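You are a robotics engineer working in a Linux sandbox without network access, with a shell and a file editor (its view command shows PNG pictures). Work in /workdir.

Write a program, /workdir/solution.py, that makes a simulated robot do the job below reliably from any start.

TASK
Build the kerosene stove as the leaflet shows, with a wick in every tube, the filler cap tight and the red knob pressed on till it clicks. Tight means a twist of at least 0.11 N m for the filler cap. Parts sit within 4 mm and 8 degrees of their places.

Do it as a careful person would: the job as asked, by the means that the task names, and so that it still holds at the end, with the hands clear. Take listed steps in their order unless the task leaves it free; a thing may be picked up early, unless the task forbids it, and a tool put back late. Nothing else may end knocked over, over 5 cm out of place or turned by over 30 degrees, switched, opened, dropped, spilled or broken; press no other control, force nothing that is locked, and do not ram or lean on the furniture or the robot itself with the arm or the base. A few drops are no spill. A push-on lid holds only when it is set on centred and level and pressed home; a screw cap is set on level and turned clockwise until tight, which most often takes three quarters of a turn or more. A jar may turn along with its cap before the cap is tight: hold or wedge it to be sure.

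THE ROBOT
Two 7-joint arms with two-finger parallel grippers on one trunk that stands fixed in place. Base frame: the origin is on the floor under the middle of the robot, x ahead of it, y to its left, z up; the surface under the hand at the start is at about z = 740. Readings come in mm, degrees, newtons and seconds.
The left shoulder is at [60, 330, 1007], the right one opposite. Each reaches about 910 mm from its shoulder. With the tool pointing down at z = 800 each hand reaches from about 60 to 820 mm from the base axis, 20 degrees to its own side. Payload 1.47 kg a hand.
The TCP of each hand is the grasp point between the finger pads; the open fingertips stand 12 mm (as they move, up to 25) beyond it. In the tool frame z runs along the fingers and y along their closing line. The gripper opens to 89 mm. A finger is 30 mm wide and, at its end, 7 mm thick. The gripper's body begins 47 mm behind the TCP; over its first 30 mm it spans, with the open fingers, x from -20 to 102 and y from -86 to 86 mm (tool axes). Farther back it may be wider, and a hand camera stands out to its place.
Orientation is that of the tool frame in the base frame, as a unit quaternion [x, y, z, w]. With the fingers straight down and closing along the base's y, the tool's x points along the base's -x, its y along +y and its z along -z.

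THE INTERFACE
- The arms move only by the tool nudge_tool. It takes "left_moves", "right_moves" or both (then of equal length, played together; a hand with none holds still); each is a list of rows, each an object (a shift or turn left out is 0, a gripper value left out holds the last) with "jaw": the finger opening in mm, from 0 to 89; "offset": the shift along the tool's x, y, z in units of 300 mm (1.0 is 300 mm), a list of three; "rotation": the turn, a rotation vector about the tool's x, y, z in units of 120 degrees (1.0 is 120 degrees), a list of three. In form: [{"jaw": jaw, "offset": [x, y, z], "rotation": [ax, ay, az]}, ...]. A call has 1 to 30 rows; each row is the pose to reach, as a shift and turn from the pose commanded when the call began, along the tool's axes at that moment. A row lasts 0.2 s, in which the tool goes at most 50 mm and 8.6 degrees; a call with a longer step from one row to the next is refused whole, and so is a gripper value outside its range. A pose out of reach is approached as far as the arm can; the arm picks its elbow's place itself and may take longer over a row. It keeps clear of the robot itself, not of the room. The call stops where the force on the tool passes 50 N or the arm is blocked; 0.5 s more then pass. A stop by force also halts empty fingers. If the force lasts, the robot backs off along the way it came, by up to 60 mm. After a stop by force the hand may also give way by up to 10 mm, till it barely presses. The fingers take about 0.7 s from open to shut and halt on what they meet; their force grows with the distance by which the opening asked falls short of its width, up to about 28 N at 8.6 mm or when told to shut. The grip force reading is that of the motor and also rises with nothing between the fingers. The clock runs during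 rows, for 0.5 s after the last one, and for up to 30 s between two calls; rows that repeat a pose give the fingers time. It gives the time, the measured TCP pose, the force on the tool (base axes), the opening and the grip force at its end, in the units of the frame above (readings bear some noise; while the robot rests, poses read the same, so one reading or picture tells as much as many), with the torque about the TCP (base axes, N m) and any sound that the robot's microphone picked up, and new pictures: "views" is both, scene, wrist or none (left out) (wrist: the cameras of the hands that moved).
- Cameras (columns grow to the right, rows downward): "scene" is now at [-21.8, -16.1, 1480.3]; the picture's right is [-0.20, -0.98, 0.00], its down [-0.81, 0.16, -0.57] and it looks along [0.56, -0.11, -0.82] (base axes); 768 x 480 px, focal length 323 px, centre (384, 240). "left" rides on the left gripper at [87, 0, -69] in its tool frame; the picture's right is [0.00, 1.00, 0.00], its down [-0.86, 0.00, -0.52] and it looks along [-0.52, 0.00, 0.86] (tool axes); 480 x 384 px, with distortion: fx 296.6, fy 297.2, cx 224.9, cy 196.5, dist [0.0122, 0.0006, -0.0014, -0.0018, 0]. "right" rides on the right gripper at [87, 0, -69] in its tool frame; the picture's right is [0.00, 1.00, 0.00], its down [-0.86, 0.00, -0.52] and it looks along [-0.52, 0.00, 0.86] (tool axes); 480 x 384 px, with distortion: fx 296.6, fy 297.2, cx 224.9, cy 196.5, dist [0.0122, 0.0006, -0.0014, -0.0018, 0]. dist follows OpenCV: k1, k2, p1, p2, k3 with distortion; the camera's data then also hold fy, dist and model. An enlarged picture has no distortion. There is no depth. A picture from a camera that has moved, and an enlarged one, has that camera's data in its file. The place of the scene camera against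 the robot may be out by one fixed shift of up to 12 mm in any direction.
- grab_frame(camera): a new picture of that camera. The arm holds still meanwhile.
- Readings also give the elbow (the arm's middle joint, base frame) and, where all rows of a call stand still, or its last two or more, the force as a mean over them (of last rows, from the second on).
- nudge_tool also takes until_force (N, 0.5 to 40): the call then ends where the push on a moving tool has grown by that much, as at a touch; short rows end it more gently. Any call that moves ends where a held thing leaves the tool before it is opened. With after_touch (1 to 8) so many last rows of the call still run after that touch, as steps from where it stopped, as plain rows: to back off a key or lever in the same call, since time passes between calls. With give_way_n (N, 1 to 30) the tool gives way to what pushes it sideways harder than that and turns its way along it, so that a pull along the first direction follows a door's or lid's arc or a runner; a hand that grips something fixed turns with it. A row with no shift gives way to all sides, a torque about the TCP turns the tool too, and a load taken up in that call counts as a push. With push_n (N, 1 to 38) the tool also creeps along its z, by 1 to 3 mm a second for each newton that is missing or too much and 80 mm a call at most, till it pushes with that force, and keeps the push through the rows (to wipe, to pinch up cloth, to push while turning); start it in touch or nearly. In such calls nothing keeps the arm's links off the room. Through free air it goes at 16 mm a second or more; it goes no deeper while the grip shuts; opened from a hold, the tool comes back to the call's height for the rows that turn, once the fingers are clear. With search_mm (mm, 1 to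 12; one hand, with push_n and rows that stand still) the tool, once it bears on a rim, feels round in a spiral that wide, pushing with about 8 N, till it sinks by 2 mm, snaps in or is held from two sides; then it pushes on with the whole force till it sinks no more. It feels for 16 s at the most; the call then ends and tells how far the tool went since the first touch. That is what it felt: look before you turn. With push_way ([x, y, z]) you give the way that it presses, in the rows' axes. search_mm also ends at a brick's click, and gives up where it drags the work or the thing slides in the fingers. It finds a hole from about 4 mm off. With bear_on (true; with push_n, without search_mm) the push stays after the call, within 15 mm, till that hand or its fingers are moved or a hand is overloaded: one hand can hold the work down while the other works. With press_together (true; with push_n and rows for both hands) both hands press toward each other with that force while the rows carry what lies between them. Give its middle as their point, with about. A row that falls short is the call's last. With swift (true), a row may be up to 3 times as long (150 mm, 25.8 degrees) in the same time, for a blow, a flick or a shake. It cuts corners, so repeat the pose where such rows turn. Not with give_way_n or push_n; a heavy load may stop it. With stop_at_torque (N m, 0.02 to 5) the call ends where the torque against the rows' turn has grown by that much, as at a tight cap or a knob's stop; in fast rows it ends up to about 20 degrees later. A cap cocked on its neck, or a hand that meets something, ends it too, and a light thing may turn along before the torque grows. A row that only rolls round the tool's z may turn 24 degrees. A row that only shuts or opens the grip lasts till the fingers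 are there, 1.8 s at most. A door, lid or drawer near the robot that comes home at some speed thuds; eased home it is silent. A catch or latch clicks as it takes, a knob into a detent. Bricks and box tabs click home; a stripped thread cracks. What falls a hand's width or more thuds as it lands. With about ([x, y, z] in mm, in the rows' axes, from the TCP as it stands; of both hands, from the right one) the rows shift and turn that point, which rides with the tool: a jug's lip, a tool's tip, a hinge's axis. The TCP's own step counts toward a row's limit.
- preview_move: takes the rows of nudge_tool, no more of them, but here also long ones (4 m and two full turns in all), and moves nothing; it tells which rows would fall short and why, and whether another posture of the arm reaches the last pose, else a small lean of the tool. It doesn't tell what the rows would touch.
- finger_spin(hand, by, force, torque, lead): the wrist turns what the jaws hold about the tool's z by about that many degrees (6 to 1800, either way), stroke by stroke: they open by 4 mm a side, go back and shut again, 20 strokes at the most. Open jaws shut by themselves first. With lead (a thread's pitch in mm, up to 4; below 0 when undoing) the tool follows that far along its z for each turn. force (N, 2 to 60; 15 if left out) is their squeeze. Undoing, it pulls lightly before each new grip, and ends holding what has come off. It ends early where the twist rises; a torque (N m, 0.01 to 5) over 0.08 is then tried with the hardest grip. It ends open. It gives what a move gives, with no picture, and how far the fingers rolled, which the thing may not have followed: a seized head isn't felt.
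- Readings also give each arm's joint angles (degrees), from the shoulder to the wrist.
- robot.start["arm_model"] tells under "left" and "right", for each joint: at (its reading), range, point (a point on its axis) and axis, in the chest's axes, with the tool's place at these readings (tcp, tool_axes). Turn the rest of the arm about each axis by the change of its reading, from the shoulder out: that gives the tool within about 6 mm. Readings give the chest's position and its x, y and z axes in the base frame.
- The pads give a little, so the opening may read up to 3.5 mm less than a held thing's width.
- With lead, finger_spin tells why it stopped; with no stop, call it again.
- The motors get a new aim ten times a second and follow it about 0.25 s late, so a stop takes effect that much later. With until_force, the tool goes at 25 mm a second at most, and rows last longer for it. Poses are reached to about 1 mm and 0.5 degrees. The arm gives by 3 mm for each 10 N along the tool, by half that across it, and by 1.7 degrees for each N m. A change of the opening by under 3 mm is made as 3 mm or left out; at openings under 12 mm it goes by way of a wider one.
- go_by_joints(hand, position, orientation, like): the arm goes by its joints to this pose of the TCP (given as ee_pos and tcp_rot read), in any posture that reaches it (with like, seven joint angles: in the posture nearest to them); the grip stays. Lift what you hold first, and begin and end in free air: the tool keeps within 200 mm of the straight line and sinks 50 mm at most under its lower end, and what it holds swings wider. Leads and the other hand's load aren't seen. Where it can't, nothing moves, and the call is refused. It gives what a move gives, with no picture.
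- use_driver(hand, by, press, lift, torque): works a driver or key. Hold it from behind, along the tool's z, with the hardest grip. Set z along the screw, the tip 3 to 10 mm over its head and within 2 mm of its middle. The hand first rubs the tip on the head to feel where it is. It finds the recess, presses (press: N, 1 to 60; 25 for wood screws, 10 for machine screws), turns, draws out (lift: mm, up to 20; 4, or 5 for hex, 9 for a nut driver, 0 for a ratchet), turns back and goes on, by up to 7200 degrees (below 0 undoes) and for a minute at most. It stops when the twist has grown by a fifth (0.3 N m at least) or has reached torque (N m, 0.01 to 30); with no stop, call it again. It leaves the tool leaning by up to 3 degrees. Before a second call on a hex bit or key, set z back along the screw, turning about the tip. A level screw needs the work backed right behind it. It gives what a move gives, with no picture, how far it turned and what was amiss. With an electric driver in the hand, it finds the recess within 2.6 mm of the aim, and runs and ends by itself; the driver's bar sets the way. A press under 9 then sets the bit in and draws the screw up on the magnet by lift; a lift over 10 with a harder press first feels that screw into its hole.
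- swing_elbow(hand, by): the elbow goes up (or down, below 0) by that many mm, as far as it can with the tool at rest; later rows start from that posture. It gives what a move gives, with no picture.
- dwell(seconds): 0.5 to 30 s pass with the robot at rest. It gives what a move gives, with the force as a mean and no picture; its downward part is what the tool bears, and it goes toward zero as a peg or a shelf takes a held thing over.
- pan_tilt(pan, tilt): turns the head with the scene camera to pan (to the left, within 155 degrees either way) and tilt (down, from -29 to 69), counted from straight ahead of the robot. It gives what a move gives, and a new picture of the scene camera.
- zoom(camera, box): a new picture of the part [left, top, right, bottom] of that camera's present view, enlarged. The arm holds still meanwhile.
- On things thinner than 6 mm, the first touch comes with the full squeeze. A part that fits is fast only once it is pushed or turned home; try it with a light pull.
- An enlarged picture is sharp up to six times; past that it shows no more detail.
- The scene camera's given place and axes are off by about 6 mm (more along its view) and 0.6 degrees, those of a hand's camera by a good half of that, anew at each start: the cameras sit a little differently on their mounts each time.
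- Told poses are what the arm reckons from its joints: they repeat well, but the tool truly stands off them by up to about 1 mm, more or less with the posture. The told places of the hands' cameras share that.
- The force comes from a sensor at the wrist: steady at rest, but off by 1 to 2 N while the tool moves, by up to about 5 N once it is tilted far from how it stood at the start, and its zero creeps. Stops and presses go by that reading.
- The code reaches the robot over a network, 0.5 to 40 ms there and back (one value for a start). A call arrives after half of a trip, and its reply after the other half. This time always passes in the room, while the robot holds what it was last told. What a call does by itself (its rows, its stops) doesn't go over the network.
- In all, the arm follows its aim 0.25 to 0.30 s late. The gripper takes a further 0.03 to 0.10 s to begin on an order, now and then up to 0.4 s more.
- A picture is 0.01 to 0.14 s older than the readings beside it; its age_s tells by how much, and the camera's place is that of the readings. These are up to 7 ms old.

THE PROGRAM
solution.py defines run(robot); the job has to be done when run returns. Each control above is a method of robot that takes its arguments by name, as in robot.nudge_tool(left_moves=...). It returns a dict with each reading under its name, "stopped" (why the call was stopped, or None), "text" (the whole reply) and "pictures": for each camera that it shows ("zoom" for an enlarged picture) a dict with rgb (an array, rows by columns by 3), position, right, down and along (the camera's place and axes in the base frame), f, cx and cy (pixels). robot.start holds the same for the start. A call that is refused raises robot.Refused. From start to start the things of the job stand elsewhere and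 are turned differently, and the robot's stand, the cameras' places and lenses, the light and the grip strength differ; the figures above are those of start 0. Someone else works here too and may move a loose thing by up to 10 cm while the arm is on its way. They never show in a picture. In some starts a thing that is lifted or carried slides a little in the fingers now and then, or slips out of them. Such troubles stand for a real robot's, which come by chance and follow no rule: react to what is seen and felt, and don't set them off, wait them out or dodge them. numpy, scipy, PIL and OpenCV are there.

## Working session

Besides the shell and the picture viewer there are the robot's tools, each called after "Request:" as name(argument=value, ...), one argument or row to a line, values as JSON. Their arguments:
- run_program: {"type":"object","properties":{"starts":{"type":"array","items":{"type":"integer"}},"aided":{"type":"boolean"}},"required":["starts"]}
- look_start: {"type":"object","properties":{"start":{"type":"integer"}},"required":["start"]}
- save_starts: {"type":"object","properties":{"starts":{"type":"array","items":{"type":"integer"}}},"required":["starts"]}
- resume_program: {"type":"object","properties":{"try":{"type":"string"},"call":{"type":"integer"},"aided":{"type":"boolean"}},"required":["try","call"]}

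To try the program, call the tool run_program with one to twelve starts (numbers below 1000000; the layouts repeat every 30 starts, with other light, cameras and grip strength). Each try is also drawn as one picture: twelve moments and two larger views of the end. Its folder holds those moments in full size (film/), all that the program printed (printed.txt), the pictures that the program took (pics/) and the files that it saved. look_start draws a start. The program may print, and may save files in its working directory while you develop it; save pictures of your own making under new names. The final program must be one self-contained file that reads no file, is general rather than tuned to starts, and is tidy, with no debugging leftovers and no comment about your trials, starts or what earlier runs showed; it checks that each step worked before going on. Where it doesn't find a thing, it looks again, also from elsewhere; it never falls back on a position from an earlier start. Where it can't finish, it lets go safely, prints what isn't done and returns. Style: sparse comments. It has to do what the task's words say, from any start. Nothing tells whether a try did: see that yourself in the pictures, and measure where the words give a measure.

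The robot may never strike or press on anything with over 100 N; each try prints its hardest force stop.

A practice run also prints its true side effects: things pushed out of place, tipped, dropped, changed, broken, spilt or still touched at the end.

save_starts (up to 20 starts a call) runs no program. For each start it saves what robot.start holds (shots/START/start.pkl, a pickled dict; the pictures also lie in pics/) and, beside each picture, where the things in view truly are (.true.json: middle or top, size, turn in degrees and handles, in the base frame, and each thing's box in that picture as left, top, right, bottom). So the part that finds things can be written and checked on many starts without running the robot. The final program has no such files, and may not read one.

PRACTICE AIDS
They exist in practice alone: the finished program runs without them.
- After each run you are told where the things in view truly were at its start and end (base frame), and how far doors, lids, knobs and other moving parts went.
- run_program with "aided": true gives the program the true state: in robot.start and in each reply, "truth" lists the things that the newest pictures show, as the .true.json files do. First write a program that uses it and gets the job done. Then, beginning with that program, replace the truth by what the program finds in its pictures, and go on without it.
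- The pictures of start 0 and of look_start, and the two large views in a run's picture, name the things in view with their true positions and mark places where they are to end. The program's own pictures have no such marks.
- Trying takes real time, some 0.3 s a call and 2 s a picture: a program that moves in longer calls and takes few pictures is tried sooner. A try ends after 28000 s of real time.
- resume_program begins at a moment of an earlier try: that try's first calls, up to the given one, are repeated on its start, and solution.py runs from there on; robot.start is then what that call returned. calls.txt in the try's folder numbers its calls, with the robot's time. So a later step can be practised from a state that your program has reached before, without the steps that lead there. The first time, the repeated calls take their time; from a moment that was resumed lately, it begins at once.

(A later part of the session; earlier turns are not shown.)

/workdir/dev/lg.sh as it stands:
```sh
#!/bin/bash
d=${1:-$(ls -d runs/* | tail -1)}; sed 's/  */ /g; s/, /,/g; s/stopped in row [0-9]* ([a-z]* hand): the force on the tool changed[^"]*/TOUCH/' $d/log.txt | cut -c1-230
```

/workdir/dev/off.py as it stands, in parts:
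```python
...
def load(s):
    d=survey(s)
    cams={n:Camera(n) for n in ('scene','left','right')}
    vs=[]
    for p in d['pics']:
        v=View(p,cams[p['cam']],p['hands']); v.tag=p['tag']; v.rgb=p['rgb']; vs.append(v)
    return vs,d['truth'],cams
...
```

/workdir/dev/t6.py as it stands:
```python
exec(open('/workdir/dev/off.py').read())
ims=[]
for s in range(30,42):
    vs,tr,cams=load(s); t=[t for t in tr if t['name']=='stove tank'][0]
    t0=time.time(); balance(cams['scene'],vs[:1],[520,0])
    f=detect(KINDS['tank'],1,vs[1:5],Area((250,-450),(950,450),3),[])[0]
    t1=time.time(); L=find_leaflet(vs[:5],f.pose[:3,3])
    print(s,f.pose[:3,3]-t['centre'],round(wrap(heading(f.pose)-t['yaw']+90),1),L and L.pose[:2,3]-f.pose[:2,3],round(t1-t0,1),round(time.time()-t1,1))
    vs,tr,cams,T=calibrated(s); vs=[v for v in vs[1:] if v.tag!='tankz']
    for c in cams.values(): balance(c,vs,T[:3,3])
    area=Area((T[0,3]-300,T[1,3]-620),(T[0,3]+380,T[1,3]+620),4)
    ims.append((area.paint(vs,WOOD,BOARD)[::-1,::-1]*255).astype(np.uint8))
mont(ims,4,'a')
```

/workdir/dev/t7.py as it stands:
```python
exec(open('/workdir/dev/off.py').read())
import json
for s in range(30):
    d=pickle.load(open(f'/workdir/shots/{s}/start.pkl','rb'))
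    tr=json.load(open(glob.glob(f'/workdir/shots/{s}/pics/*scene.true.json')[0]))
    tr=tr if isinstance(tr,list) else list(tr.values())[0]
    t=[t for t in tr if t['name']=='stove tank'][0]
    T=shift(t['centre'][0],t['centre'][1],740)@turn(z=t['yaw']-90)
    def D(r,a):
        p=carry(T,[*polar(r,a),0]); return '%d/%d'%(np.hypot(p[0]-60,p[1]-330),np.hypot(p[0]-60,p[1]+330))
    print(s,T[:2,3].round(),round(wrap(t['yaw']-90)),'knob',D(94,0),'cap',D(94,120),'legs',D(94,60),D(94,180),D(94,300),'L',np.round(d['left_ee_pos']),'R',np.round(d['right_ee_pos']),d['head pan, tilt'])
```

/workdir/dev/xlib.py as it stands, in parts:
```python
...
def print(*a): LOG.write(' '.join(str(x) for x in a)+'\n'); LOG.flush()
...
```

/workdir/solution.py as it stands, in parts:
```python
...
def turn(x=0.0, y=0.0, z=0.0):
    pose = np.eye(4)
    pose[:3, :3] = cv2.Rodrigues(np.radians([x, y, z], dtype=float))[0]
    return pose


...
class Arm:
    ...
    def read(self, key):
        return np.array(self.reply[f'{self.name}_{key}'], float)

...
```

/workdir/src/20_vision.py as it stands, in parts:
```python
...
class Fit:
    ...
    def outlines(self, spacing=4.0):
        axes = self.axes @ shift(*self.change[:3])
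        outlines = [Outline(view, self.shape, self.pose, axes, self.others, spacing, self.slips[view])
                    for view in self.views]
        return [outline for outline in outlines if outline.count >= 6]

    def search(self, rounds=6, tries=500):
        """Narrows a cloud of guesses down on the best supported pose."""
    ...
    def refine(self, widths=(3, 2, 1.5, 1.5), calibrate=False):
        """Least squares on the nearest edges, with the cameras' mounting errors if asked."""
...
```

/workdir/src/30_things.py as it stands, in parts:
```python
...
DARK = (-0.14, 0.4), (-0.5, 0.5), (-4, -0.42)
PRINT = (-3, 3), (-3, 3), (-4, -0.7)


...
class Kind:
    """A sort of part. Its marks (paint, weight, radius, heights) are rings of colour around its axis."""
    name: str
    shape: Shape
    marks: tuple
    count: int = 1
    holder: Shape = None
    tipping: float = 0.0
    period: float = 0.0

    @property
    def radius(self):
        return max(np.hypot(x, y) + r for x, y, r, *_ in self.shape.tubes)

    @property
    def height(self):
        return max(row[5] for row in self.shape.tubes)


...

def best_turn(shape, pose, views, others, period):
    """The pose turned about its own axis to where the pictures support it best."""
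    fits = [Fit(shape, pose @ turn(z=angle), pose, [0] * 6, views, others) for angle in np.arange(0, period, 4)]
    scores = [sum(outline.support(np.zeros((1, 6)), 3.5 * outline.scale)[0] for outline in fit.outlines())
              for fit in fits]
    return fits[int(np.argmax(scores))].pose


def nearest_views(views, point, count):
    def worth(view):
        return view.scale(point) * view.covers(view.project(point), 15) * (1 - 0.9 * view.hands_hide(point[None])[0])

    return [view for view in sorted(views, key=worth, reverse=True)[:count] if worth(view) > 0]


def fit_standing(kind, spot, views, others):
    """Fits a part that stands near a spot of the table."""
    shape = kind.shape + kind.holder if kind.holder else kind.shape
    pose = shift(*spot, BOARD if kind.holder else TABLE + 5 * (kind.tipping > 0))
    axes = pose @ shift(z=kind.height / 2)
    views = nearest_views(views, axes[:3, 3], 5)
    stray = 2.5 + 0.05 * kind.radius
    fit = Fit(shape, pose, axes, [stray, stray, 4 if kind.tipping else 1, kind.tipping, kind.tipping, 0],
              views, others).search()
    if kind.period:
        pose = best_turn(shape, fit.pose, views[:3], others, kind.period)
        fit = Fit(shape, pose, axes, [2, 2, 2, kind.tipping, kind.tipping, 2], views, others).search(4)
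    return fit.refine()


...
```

```bash
cd /workdir; sed -i "s/tr=tr if isinstance.*/tr=tr['things']/" dev/t7.py; python3 dev/t7.py | sed 's/  */ /g'
```

```text
0 [442. -39.] 86 knob 476/546 cap 506/388 legs 438/458 595/424 570/572 L [ 378. 102. 1096.] R [ 495. -290. 1014.] [-11.3, 55.5]
1 [476. 62.] -171 knob 429/496 cap 584/572 legs 522/488 568/651 406/586 L [ 365. 285. 1112.] R [ 387. -59. 1051.] [0.5, 55.0]
2 [528. 72.] 174 knob 449/556 cap 611/596 legs 530/525 622/684 462/650 L [ 396. 239. 1087.] R [ 381. -90. 1066.] [0.4, 52.8]
3 [485. 11.] 179 knob 458/476 cap 618/537 legs 549/457 610/620 447/568 L [ 412. 211. 1058.] R [ 417. -202. 1079.] [-4.8, 55.7]
4 [549. -61.] 179 knob 554/478 cap 713/566 legs 645/479 702/641 540/565 L [ 414. 207. 1041.] R [ 369. -131. 1111.] [-7.9, 53.1]
5 [520. -51.] 177 knob 524/463 cap 684/539 legs 615/455 675/617 512/552 L [ 360. 154. 1112.] R [ 402. -230. 1070.] [-7.1, 51.1]
6 [473. -38.] -7 knob 632/578 cap 469/533 legs 553/596 478/440 639/494 L [ 432. 165. 1021.] R [ 397. -238. 1090.] [-6.3, 54.4]
7 [499. 51.] -83 knob 584/534 cap 560/675 legs 613/628 466/638 495/487 L [ 389. 252. 1097.] R [ 461. -32. 1105.] [4.3, 57.2]
8 [516. 54.] 88 knob 494/662 cap 491/504 legs 439/574 584/537 586/688 L [ 412. 212. 1036.] R [ 374. -118. 1066.] [0.3, 52.3]
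9 [723. 12.] -180 knob 651/663 cap 814/756 legs 734/668 821/830 659/747 L [ 403. 228. 1054.] R [ 371. -127. 1102.] [-1.1, 48.2]
10 [436. -30.] -95 knob 584/421 cap 561/572 legs 613/515 467/550 494/390 L [ 376. 110. 1092.] R [ 402. -229. 1051.] [-6.2, 55.6]
11 [618. 128.] -90 knob 631/666 cap 657/814 legs 686/760 568/784 537/629 L [ 483. 298. 1050.] R [ 382. -86. 1113.] [3.7, 50.6]
12 [615. 10.] -180 knob 561/572 cap 723/655 legs 647/570 723/732 561/660 L [ 428. 177. 1028.] R [ 373. -117. 1097.] [0.2, 51.5]
13 [520. 13.] -172 knob 493/493 cap 648/583 legs 586/495 631/657 469/579 L [ 410. 215. 1038.] R [ 377. -105. 1084.] [-2.2, 53.1]
14 [419. 50.] 176 knob 380/468 cap 541/497 legs 471/430 535/586 373/562 L [ 386. 255. 1081.] R [ 385. -74. 1077.] [6.2, 60.3]
15 [402. 70.] -177 knob 362/466 cap 519/507 legs 455/435 505/594 342/560 L [ 420. 419. 1038.] R [ 535. -38. 1039.] [3.2, 58.9]
16 [615. -90.] -180 knob 623/519 cap 783/622 legs 713/532 773/691 610/601 L [ 485. 83. 1055.] R [ 379. -265. 1087.] [-10.6, 51.4]
17 [570. 58.] 90 knob 540/701 cap 534/547 legs 484/610 627/588 632/734 L [ 380. 265. 1114.] R [ 433. -163. 1075.] [4.4, 52.0]
18 [458. 74.] 178 knob 395/508 cap 557/546 legs 483/475 556/634 393/601 L [ 520. 399. 1042.] R [ 460. -53. 1022.] [1.9, 60.8]
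19 [531. 7.] -75 knob 645/553 cap 595/672 legs 660/642 503/618 561/486 L [ 438. 151. 1049.] R [ 443. -136. 1042.] [-8.8, 52.4]
20 [410. 67.] -180 knob 367/472 cap 525/507 legs 458/437 516/595 353/566 L [ 404. 334. 1053.] R [ 389. -42. 1095.] [3.1, 59.1]
21 [468. -29.] -180 knob 476/434 cap 633/505 legs 569/422 617/585 455/525 L [ 442. 138. 1053.] R [ 429. -174. 1022.] [-5.4, 56.7]
22 [526. 48.] -173 knob 474/522 cap 632/604 legs 565/518 621/681 458/610 L [ 340. 194. 1112.] R [ 384. -79. 1103.] [2.8, 52.3]
23 [505. 125.] -180 knob 406/574 cap 569/617 legs 490/545 576/705 416/667 L [ 359. 292. 1096.] R [ 463. 15. 1023.] [6.6, 57.1]
24 [486. -95.] 170 knob 527/417 cap 688/481 legs 616/400 680/562 518/509 L [ 457. 74. 1016.] R [ 443. -334. 1022.] [-13.4, 54.5]
25 [484. 18.] -97 knob 578/484 cap 580/639 legs 620/577 487/619 485/459 L [ 436. 307. 1048.] R [ 448. -118. 1040.] [-1.4, 56.7]
26 [427. -27.] -179 knob 450/406 cap 603/471 legs 544/389 582/552 421/498 L [ 451. 104. 1024.] R [ 410. -214. 1092.] [-10.0, 55.7]
27 [535. 65.] 173 knob 458/557 cap 620/597 legs 539/526 631/685 473/651 L [ 380. 264. 1095.] R [ 372. -125. 1094.] [4.4, 55.1]
28 [519. -40.] -179 knob 520/465 cap 678/548 legs 612/462 664/625 502/553 L [ 414. 207. 1059.] R [ 366. -141. 1095.] [-5.8, 54.8]
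29 [515. -40.] -180 knob 516/463 cap 675/543 legs 608/458 662/620 499/551 L [ 381. 90. 1066.] R [ 481. -314. 1007.] [-13.2, 55.1]
```

```bash
cd /workdir; python3 - <<'EOF'
import re
p='src/30_things.py'; t=open(p).read()
a=t.index('def best_turn'); b=t.index('def nearest_views')
t=t[:a]+'''def best_turn(shape, pose, views, others, period):
    """The pose turned about its own axis, and shifted a little, to where the pictures support it best."""
    changes = np.array([[x, y, 0, 0, 0, 0] for x in range(-9, 10, 3) for y in range(-9, 10, 3)], float)
    options = []
    for angle in range(0, period, 4):
        fit = Fit(shape, pose @ turn(z=angle), pose, [0] * 6, views, others)
        support = sum((o.support(changes, 3.5 * o.scale) for o in fit.outlines(6.0)), np.zeros(len(changes)))
        fit.change = changes[support.argmax()]
        options.append((support.max(), fit.pose))
    return max(options, key=lambda option: option[0])[1]


'''+t[b:]
t=t.replace('''    fit = Fit(shape, pose, axes, [stray, stray, 4 if kind.tipping else 1, kind.tipping, kind.tipping, 0],
              views, others).search()
    if kind.period:
        pose = best_turn(shape, fit.pose, views[:3], others, kind.period)
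        fit = Fit(shape, pose, axes, [2, 2, 2, kind.tipping, kind.tipping, 2], views, others).search(4)
    return fit.refine()''','''    if kind.period:
        pose = best_turn(shape, pose, views[:2], others, kind.period)
    doubt = [stray, stray, 4 if kind.tipping else 1, kind.tipping, kind.tipping, 2 if kind.period else 0]
    return Fit(shape, pose, axes, doubt, views, others).search().refine()''')
t=t.replace("    period: float = 0.0","    period: int = 0").replace("PRINT = (-3, 3), (-3, 3), (-4, -0.7)\n","")
open(p,'w').write(t)
EOF
python3 dev/t6.py 2>&1 | cut -c1-200; python3 -c "
import pickle;d=pickle.load(open('shots/3/start.pkl','rb'));m=d['arm_model']['left'];print([j['range'] for j in m['joints']] if 'joints' in m else m)"; sed -n '/^def run/,$p' runs/009_start1/solution.py | cut -c1-200 | head -30; cat runs/008_start1/calls.txt | sed -n '28,36p' | cut -c1-200
```

```text
tank [(0.74, 0.67)]
leaflet [(array([652.23, 189.08]), -6, 0.58), (array([652.16, 189.03]), -5, 0.58), (array([653.41, 194.11]), -6, 0.58)]
30 [ -6.25  -2.26 -48.42] -0.5 [216.4  230.28] 2.8 2.1
tank [(0.75, 0.65)]
leaflet [(array([655.35, 261.48]), 0, 0.62), (array([655.94, 261.61]), 0, 0.62), (array([655.56, 261.53]), 0, 0.62)]
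31 [ -4.95  -6.12 -48.76] -0.4 [184.31 205.59] 1.5 2.4
tank [(0.7, 0.0), (0.32, 0.05), (0.24, 0.02), (0.18, 0.09), (0.18, 0.06)]
Traceback (most recent call last):
  File "/workdir/dev/t6.py", line 6, in <module>
    f=detect(KINDS['tank'],1,vs[1:5],Area((250,-450),(950,450),3),[])[0]
      ~~~~~~~~~~~~~~~~~~~~~~~~~~~~~~~~~~~~~~~~~~~~~~~~~~~~~~~~~~~~~~~^^^
IndexError: list index out of range
{'at': [37.57, -21.85, -15.63, 122.74, -5.8, 78.46, -155.74], 'range': [[-175.0, 175.0], [-116.0, 118.0], [-175.0, 175.0], [-3.0, 181.0], [-175.0, 175.0], [-95.0, 178.0], [-175.0, 175.0]], 'point': [[60.0, 330.0, 0.0], [60.0, 330.0, 0.0], [-26.4, 396.5, 272.0], [19.4, 379.1, 290.8], [342.8, 242.5, 297.6], [342.8, 242.5, 297.6], [412.1, 211.3, 200.6]], 'axis': [[0.0, 0.0, -1.0], [0.6097, 0.7926, 0.0], [0.2949, -0.2269, -0.9282], [0.3889, 0.9158, -0.1003], [-0.8936, 0.4015, 0.2006], [0.4095, 0.9123, -0.0013], [0.0011, 0.001, 1.0]], 'slides': [False, False, False, False, False, False, False], 'tcp': [411.9, 211.1, 50.8], 'tool_axes': [[-1.0, -0.0015, 0.0011], [-0.0015, 1.0, -0.001], [-0.0011, -0.001, -1.0]]}
def run(robot):
    x=X(robot); T=np.array([476,61.7,740]); h='left'; x.dw(h)
    def tp(r,a,z): return T+[r*np.cos(np.radians(a-171)),r*np.sin(np.radians(a-171)),z]
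    print('KNOB')
    x.sm(h,tp(94,0,200),rz(90)@DOWN,jaw=0); x.fine(h,tp(94,0,89+24+3))
    for n in (10,16,22,28,34,38):
        x.last=robot.nudge_tool(left_moves=[{}]*8,push_n=n); x.say(h,'push %d'%n)
    x.sm(h,tp(94,0,200),jaw=0)
    print('CAP')
    x.sm(h,tp(94,120,200),rz(150)@DOWN,jaw=44); x.fine(h,tp(94,120,92))
    x.go(h,jaw=0,hold=3)
    for k in range(3):
        for j in range(5):
            x.last=robot.nudge_tool(left_moves=[{'rotation':[0,0,8*i/120]} for i in (1,2,3,4,4)],push_n=4,stop_at_torque=0.2); x.say(h,'turn')
            if x.last['stopped']: break
        if x.last['stopped']: break
        x.go(h,jaw=42,hold=2); x.fine(h,tp(94,120,92),rz(150)@DOWN); x.go(h,jaw=0,hold=3)
    x.dw(h)
    for j in range(4):
        x.last=robot.nudge_tool(left_moves=[{'rotation':[0,0,1/120]} ]*3); x.say(h,'more')
    x.go(h,jaw=42,hold=2); x.sm(h,tp(94,120,220)); x.zoom_at(h,tp(94,120,75),35); x.zs(tp(0,0,80),130)
    x.sm(h,[350,350,1050],rz(90)@DOWN)
    h='right'
    print('INNER')
    R=rz(-160)@DOWN@ry(20)
    x.sm(h,[550,-200,1000],rz(-100)@DOWN); x.sm(h,[650,-100,950],R); x.sm(h,[754,-74,900],R,jaw=89); x.fine(h,[754,-74,825],R); x.go(h,jaw=0,hold=4); x.sm(h,[754,-74,980]); x.dw(h)
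    x.r.grab_frame(camera=h)
    x.sm(h,tp(0,0,250),R); x.fine(h,tp(0,0,79+85+5)); x.r.grab_frame(camera=h); x.zoom_at(h,tp(0,0,120),70)
    x.go(h,x.pose(h)[0]-[0,0,20],v=1,until_force=4); x.go(h,jaw=85,hold=3); x.sm(h,tp(0,0,280)); x.zoom_at(h,tp(0,0,130),80)
    print('SPREADER')
28 29.3 s nudge_tool
29 30.3 s dwell
30 31.3 s nudge_tool
31 32.3 s dwell
32 33.3 s nudge_tool
33 34.3 s dwell
34 35.2 s nudge_tool
35 36.3 s dwell
36 36.3 s zoom
```

```bash
cd /workdir; dev/lg.sh runs/009_start1 | cut -c1-200 | sed -n '1,45p'; sed -i 's/view.covers(view.project(point), 15)/view.covers(view.project(point), 0)/' src/30_things.py;  python3 dev/t6.py 2>&1 | grep -v '^leaflet' | cut -c1-200
```

```text
dwell t 151.0 l [444.5,30.8,940.1] F [-0.4,0.5,0.2] T [-0.07,-0.07,0.0] w 16.7 0.0 
KNOB
sm err [ 0.6 -0.3 0.3] [-0.2 0. 0.2] t 154.0 l [383.8,46.7,940.3] F [0.1,0.3,0.2] T [-0.06,0.02,-0.01] w 0.0 22.3 
sm err [-0.5 0.2 -0.6] [ 0.2 0.2 -0. ] t 156.0 l [382.7,47.2,855.4] F [-0.1,0.4,0.3] T [-0.07,-0.02,-0.01] w 0.0 22.5 
sm err [-0.4 0.1 -0.4] [-0.1 -0.1 0. ] t 157.4 l [382.8,47.1,855.6] F [0.1,0.5,0.5] T [-0.09,0.02,-0.01] w 0.0 22.2 
push 10 t 159.5 l [383.1,47.1,852.1] F [-3.3,3.6,9.6] T [0.04,0.08,0.0] w 0.0 22.0 
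push 16 t 161.7 l [383.2,47.0,852.0] F [-5.6,5.9,16.1] T [0.08,0.15,0.0] w 0.0 22.8 
push 22 t 163.9 l [383.4,46.9,852.0] F [-7.1,7.3,20.5] T [0.16,0.19,-0.01] w 0.0 21.6 
push 28 t 166.1 l [383.8,46.3,852.2] F [-10.2,10.6,29.3] T [0.21,0.26,0.0] w 0.0 21.7 
push 34 t 168.2 l [383.9,46.1,852.1] F [-9.9,10.0,33.9] T [0.25,0.3,0.01] w 0.0 22.5 
push 38 t 170.4 l [384.1,45.9,852.1] F [-12.2,11.8,38.7] T [0.3,0.28,0.0] w 0.0 21.9 
sm err [ -0.8 1.1 -17.9] [-0. 0.2 0. ] t 172.4 l [382.4,48.1,922.1] F [0.1,0.3,0.1] T [-0.06,0.02,-0.01] w 0.0 22.4 
CAP
sm err [-0.4 -0.1 0.1] [-0.2 0.1 -0.3] t 175.9 l [534.8,-11.5,940.1] F [-0.1,0.3,0.1] T [-0.06,-0.02,0.0] w 43.5 0.2 
sm err [0.3 0.3 0.3] [0. 0. 0.] t 178.1 l [535.5,-11.1,832.3] F [0.1,0.4,0.3] T [-0.08,0.01,0.0] w 43.5 0.0 
sm err [-0.1 -0. -0.8] [0. 0. 0.] t 179.5 l [535.1,-11.4,831.2] F [0.2,0.4,0.2] T [-0.07,0.02,0.0] w 43.5 0.0 
go t 181.1 l [534.8,-11.4,831.8] F [-0.3,0.6,0.2] T [-0.11,-0.04,-0.03] w 30.3 28.7 
turn t 182.6 l [535.2,-11.0,831.5] F [-1.8,1.5,3.9] T [-0.08,0.0,0.01] w 30.3 27.9 
turn t 184.2 l [535.5,-10.8,831.0] F [-1.4,1.7,4.0] T [-0.08,0.05,0.01] w 30.3 27.9 
turn t 185.8 l [535.9,-10.9,830.7] F [0.0,0.6,4.6] T [0.0,0.1,0.01] w 29.9 27.3 
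turn t 187.3 l [536.4,-11.6,830.5] F [1.2,0.1,3.2] T [0.05,0.03,0.01] w 29.9 27.9 
turn t 188.9 l [536.3,-12.1,830.2] F [1.7,-0.6,2.9] T [-0.06,-0.01,0.01] w 29.9 28.1 
go t 190.3 l [535.4,-11.0,828.1] F [0.0,0.2,0.3] T [-0.04,0.0,-0.01] w 42.5 0.1 
sm err [-0.4 -0.4 -0.2] [ 0.2 -0.1 -0. ] t 197.0 l [534.8,-11.8,831.8] F [0.0,0.2,0.1] T [-0.04,-0.01,0.0] w 42.5 0.0 
sm err [-0.4 -0.3 -0.3] [ 0.2 -0.2 0.1] t 198.4 l [534.8,-11.7,831.7] F [0.0,0.6,0.1] T [-0.11,-0.01,0.0] w 42.5 0.1 
go t 200.0 l [534.8,-11.7,831.8] F [0.1,0.8,0.3] T [-0.08,-0.04,0.02] w 30.9 27.7 
turn t 201.6 l [535.1,-11.4,831.5] F [-1.3,1.5,3.2] T [-0.01,-0.02,0.01] w 30.9 28.1 
turn t 203.1 l [535.7,-11.1,831.6] F [-0.8,1.0,3.5] T [-0.02,0.02,0.02] w 30.9 28.1 
turn t 204.7 l [536.0,-11.2,831.2] F [0.6,0.9,4.6] T [0.0,0.02,0.02] w 30.9 27.9 
turn t 206.3 l [536.1,-11.7,830.8] F [0.6,1.4,5.0] T [0.0,-0.06,0.02] w 30.9 27.6 
turn t 207.8 l [536.3,-12.2,830.5] F [1.4,-0.3,4.2] T [-0.13,-0.05,0.02] w 30.9 27.8 
go t 209.6 l [536.3,-12.2,830.5] F [0.0,0.3,0.2] T [-0.06,0.0,0.0] w 42.2 0.0 
sm err [-1.4 0.8 -2.5] [-0.2 0.1 0.5] t 216.2 l [533.8,-10.6,829.5] F [-0.3,0.3,0.1] T [-0.07,-0.06,0.0] w 42.2 0.0 
sm err [ 0. -0.1 -0.2] [ 0.4 0. -0.1] t 217.6 l [535.2,-11.5,831.8] F [0.1,0.2,0.1] T [-0.04,0.02,-0.01] w 42.2 0.2 
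go t 219.1 l [535.1,-11.8,831.8] F [-0.8,-0.2,0.1] T [-0.13,-0.03,-0.02] w 29.9 28.1 
turn t 220.7 l [535.2,-11.6,831.5] F [-1.5,1.0,3.5] T [-0.09,0.07,0.01] w 29.9 28.2 
turn t 222.3 l [535.5,-11.4,831.3] F [-1.2,0.3,3.5] T [-0.06,0.07,0.11] w 29.9 28.1 
turn t 223.6 l [535.7,-11.3,830.8] F [0.4,-0.2,0.5] T [-0.09,-0.02,-0.09] w 29.9 27.2 ['stopped in row 4 (left hand): the torque grew by the amount asked; the commanded pose is now the measured one']
dwell t 224.6 l [535.8,-11.3,830.8] F [0.0,-0.6,0.4] T [-0.05,-0.01,-0.06] w 29.9 28.2 
more t 225.8 l [535.8,-11.3,830.8] F [-0.3,0.0,0.3] T [-0.06,-0.01,0.12] w 29.9 27.6 
more t 226.9 l [535.8,-11.3,830.8] F [-0.4,0.0,0.1] T [-0.06,-0.04,0.31] w 29.9 27.9 
more t 228.1 l [535.9,-11.1,830.8] F [0.1,0.3,0.2] T [-0.07,-0.04,0.37] w 29.9 28.1 
more t 229.3 l [536.0,-11.0,830.8] F [0.0,0.6,0.3] T [-0.09,-0.01,0.34] w 29.9 27.7 
go t 230.6 l [535.9,-11.0,830.8] F [-0.2,0.3,0.6] T [-0.05,-0.03,0.0] w 42.5 0.0 
sm err [-0.3 -0. -0.2] [0. 0. 0.] t 233.0 l [534.9,-11.4,959.8] F [-0.2,0.4,-0.1] T [-0.07,-0.04,0.0] w 42.5 0.0 
tank [(0.74, 0.67)]
30 [ -6.25  -2.26 -48.42] -0.5 [216.4  230.28] 2.7 1.9
tank [(0.75, 0.63)]
31 [ -5.59  -6.29 -47.86] -0.3 [185.01 205.75] 2.6 2.5
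tank [(0.7, 0.63)]
32 [ -2.28  -3.18 -49.25] 0.6 [213.84 179.41] 1.4 2.1
tank [(0.75, 0.67)]
33 [  0.01   5.21 -48.46] -0.2 [249.58 147.69] 1.6 2.2
tank [(0.73, 0.68)]
34 [ -4.19   4.91 -49.67] 0.1 [266.87 215.98] 1.5 2.0
tank [(0.75, 0.68)]
35 [ -6.77   6.4  -48.97] -0.4 [280.31 241.64] 1.8 1.9
tank [(0.75, 0.68)]
36 [-17.57  -0.81 -52.21] -0.6 [200.84 152.51] 2.2 2.7
tank [(0.67, 0.67)]
37 [ -3.58  -4.89 -51.38] -0.6 [166.96 185.04] 1.9 2.2
tank [(0.74, 0.65)]
38 [-13.25  -1.72 -51.88] -0.1 [192.86 200.42] 2.4 2.6
tank [(0.64, 0.66)]
39 [ -1.55 -14.72 -48.89] -1.0 [216.54 209.97] 1.6 1.9
tank [(0.74, 0.71)]
40 [  0.03   3.59 -48.82] 0.2 [269.27 214.61] 2.3 2.6
tank [(0.66, 0.67)]
41 [ -6.02   6.24 -48.76] -0.0 [233.3  205.66] 1.9 2.4
```

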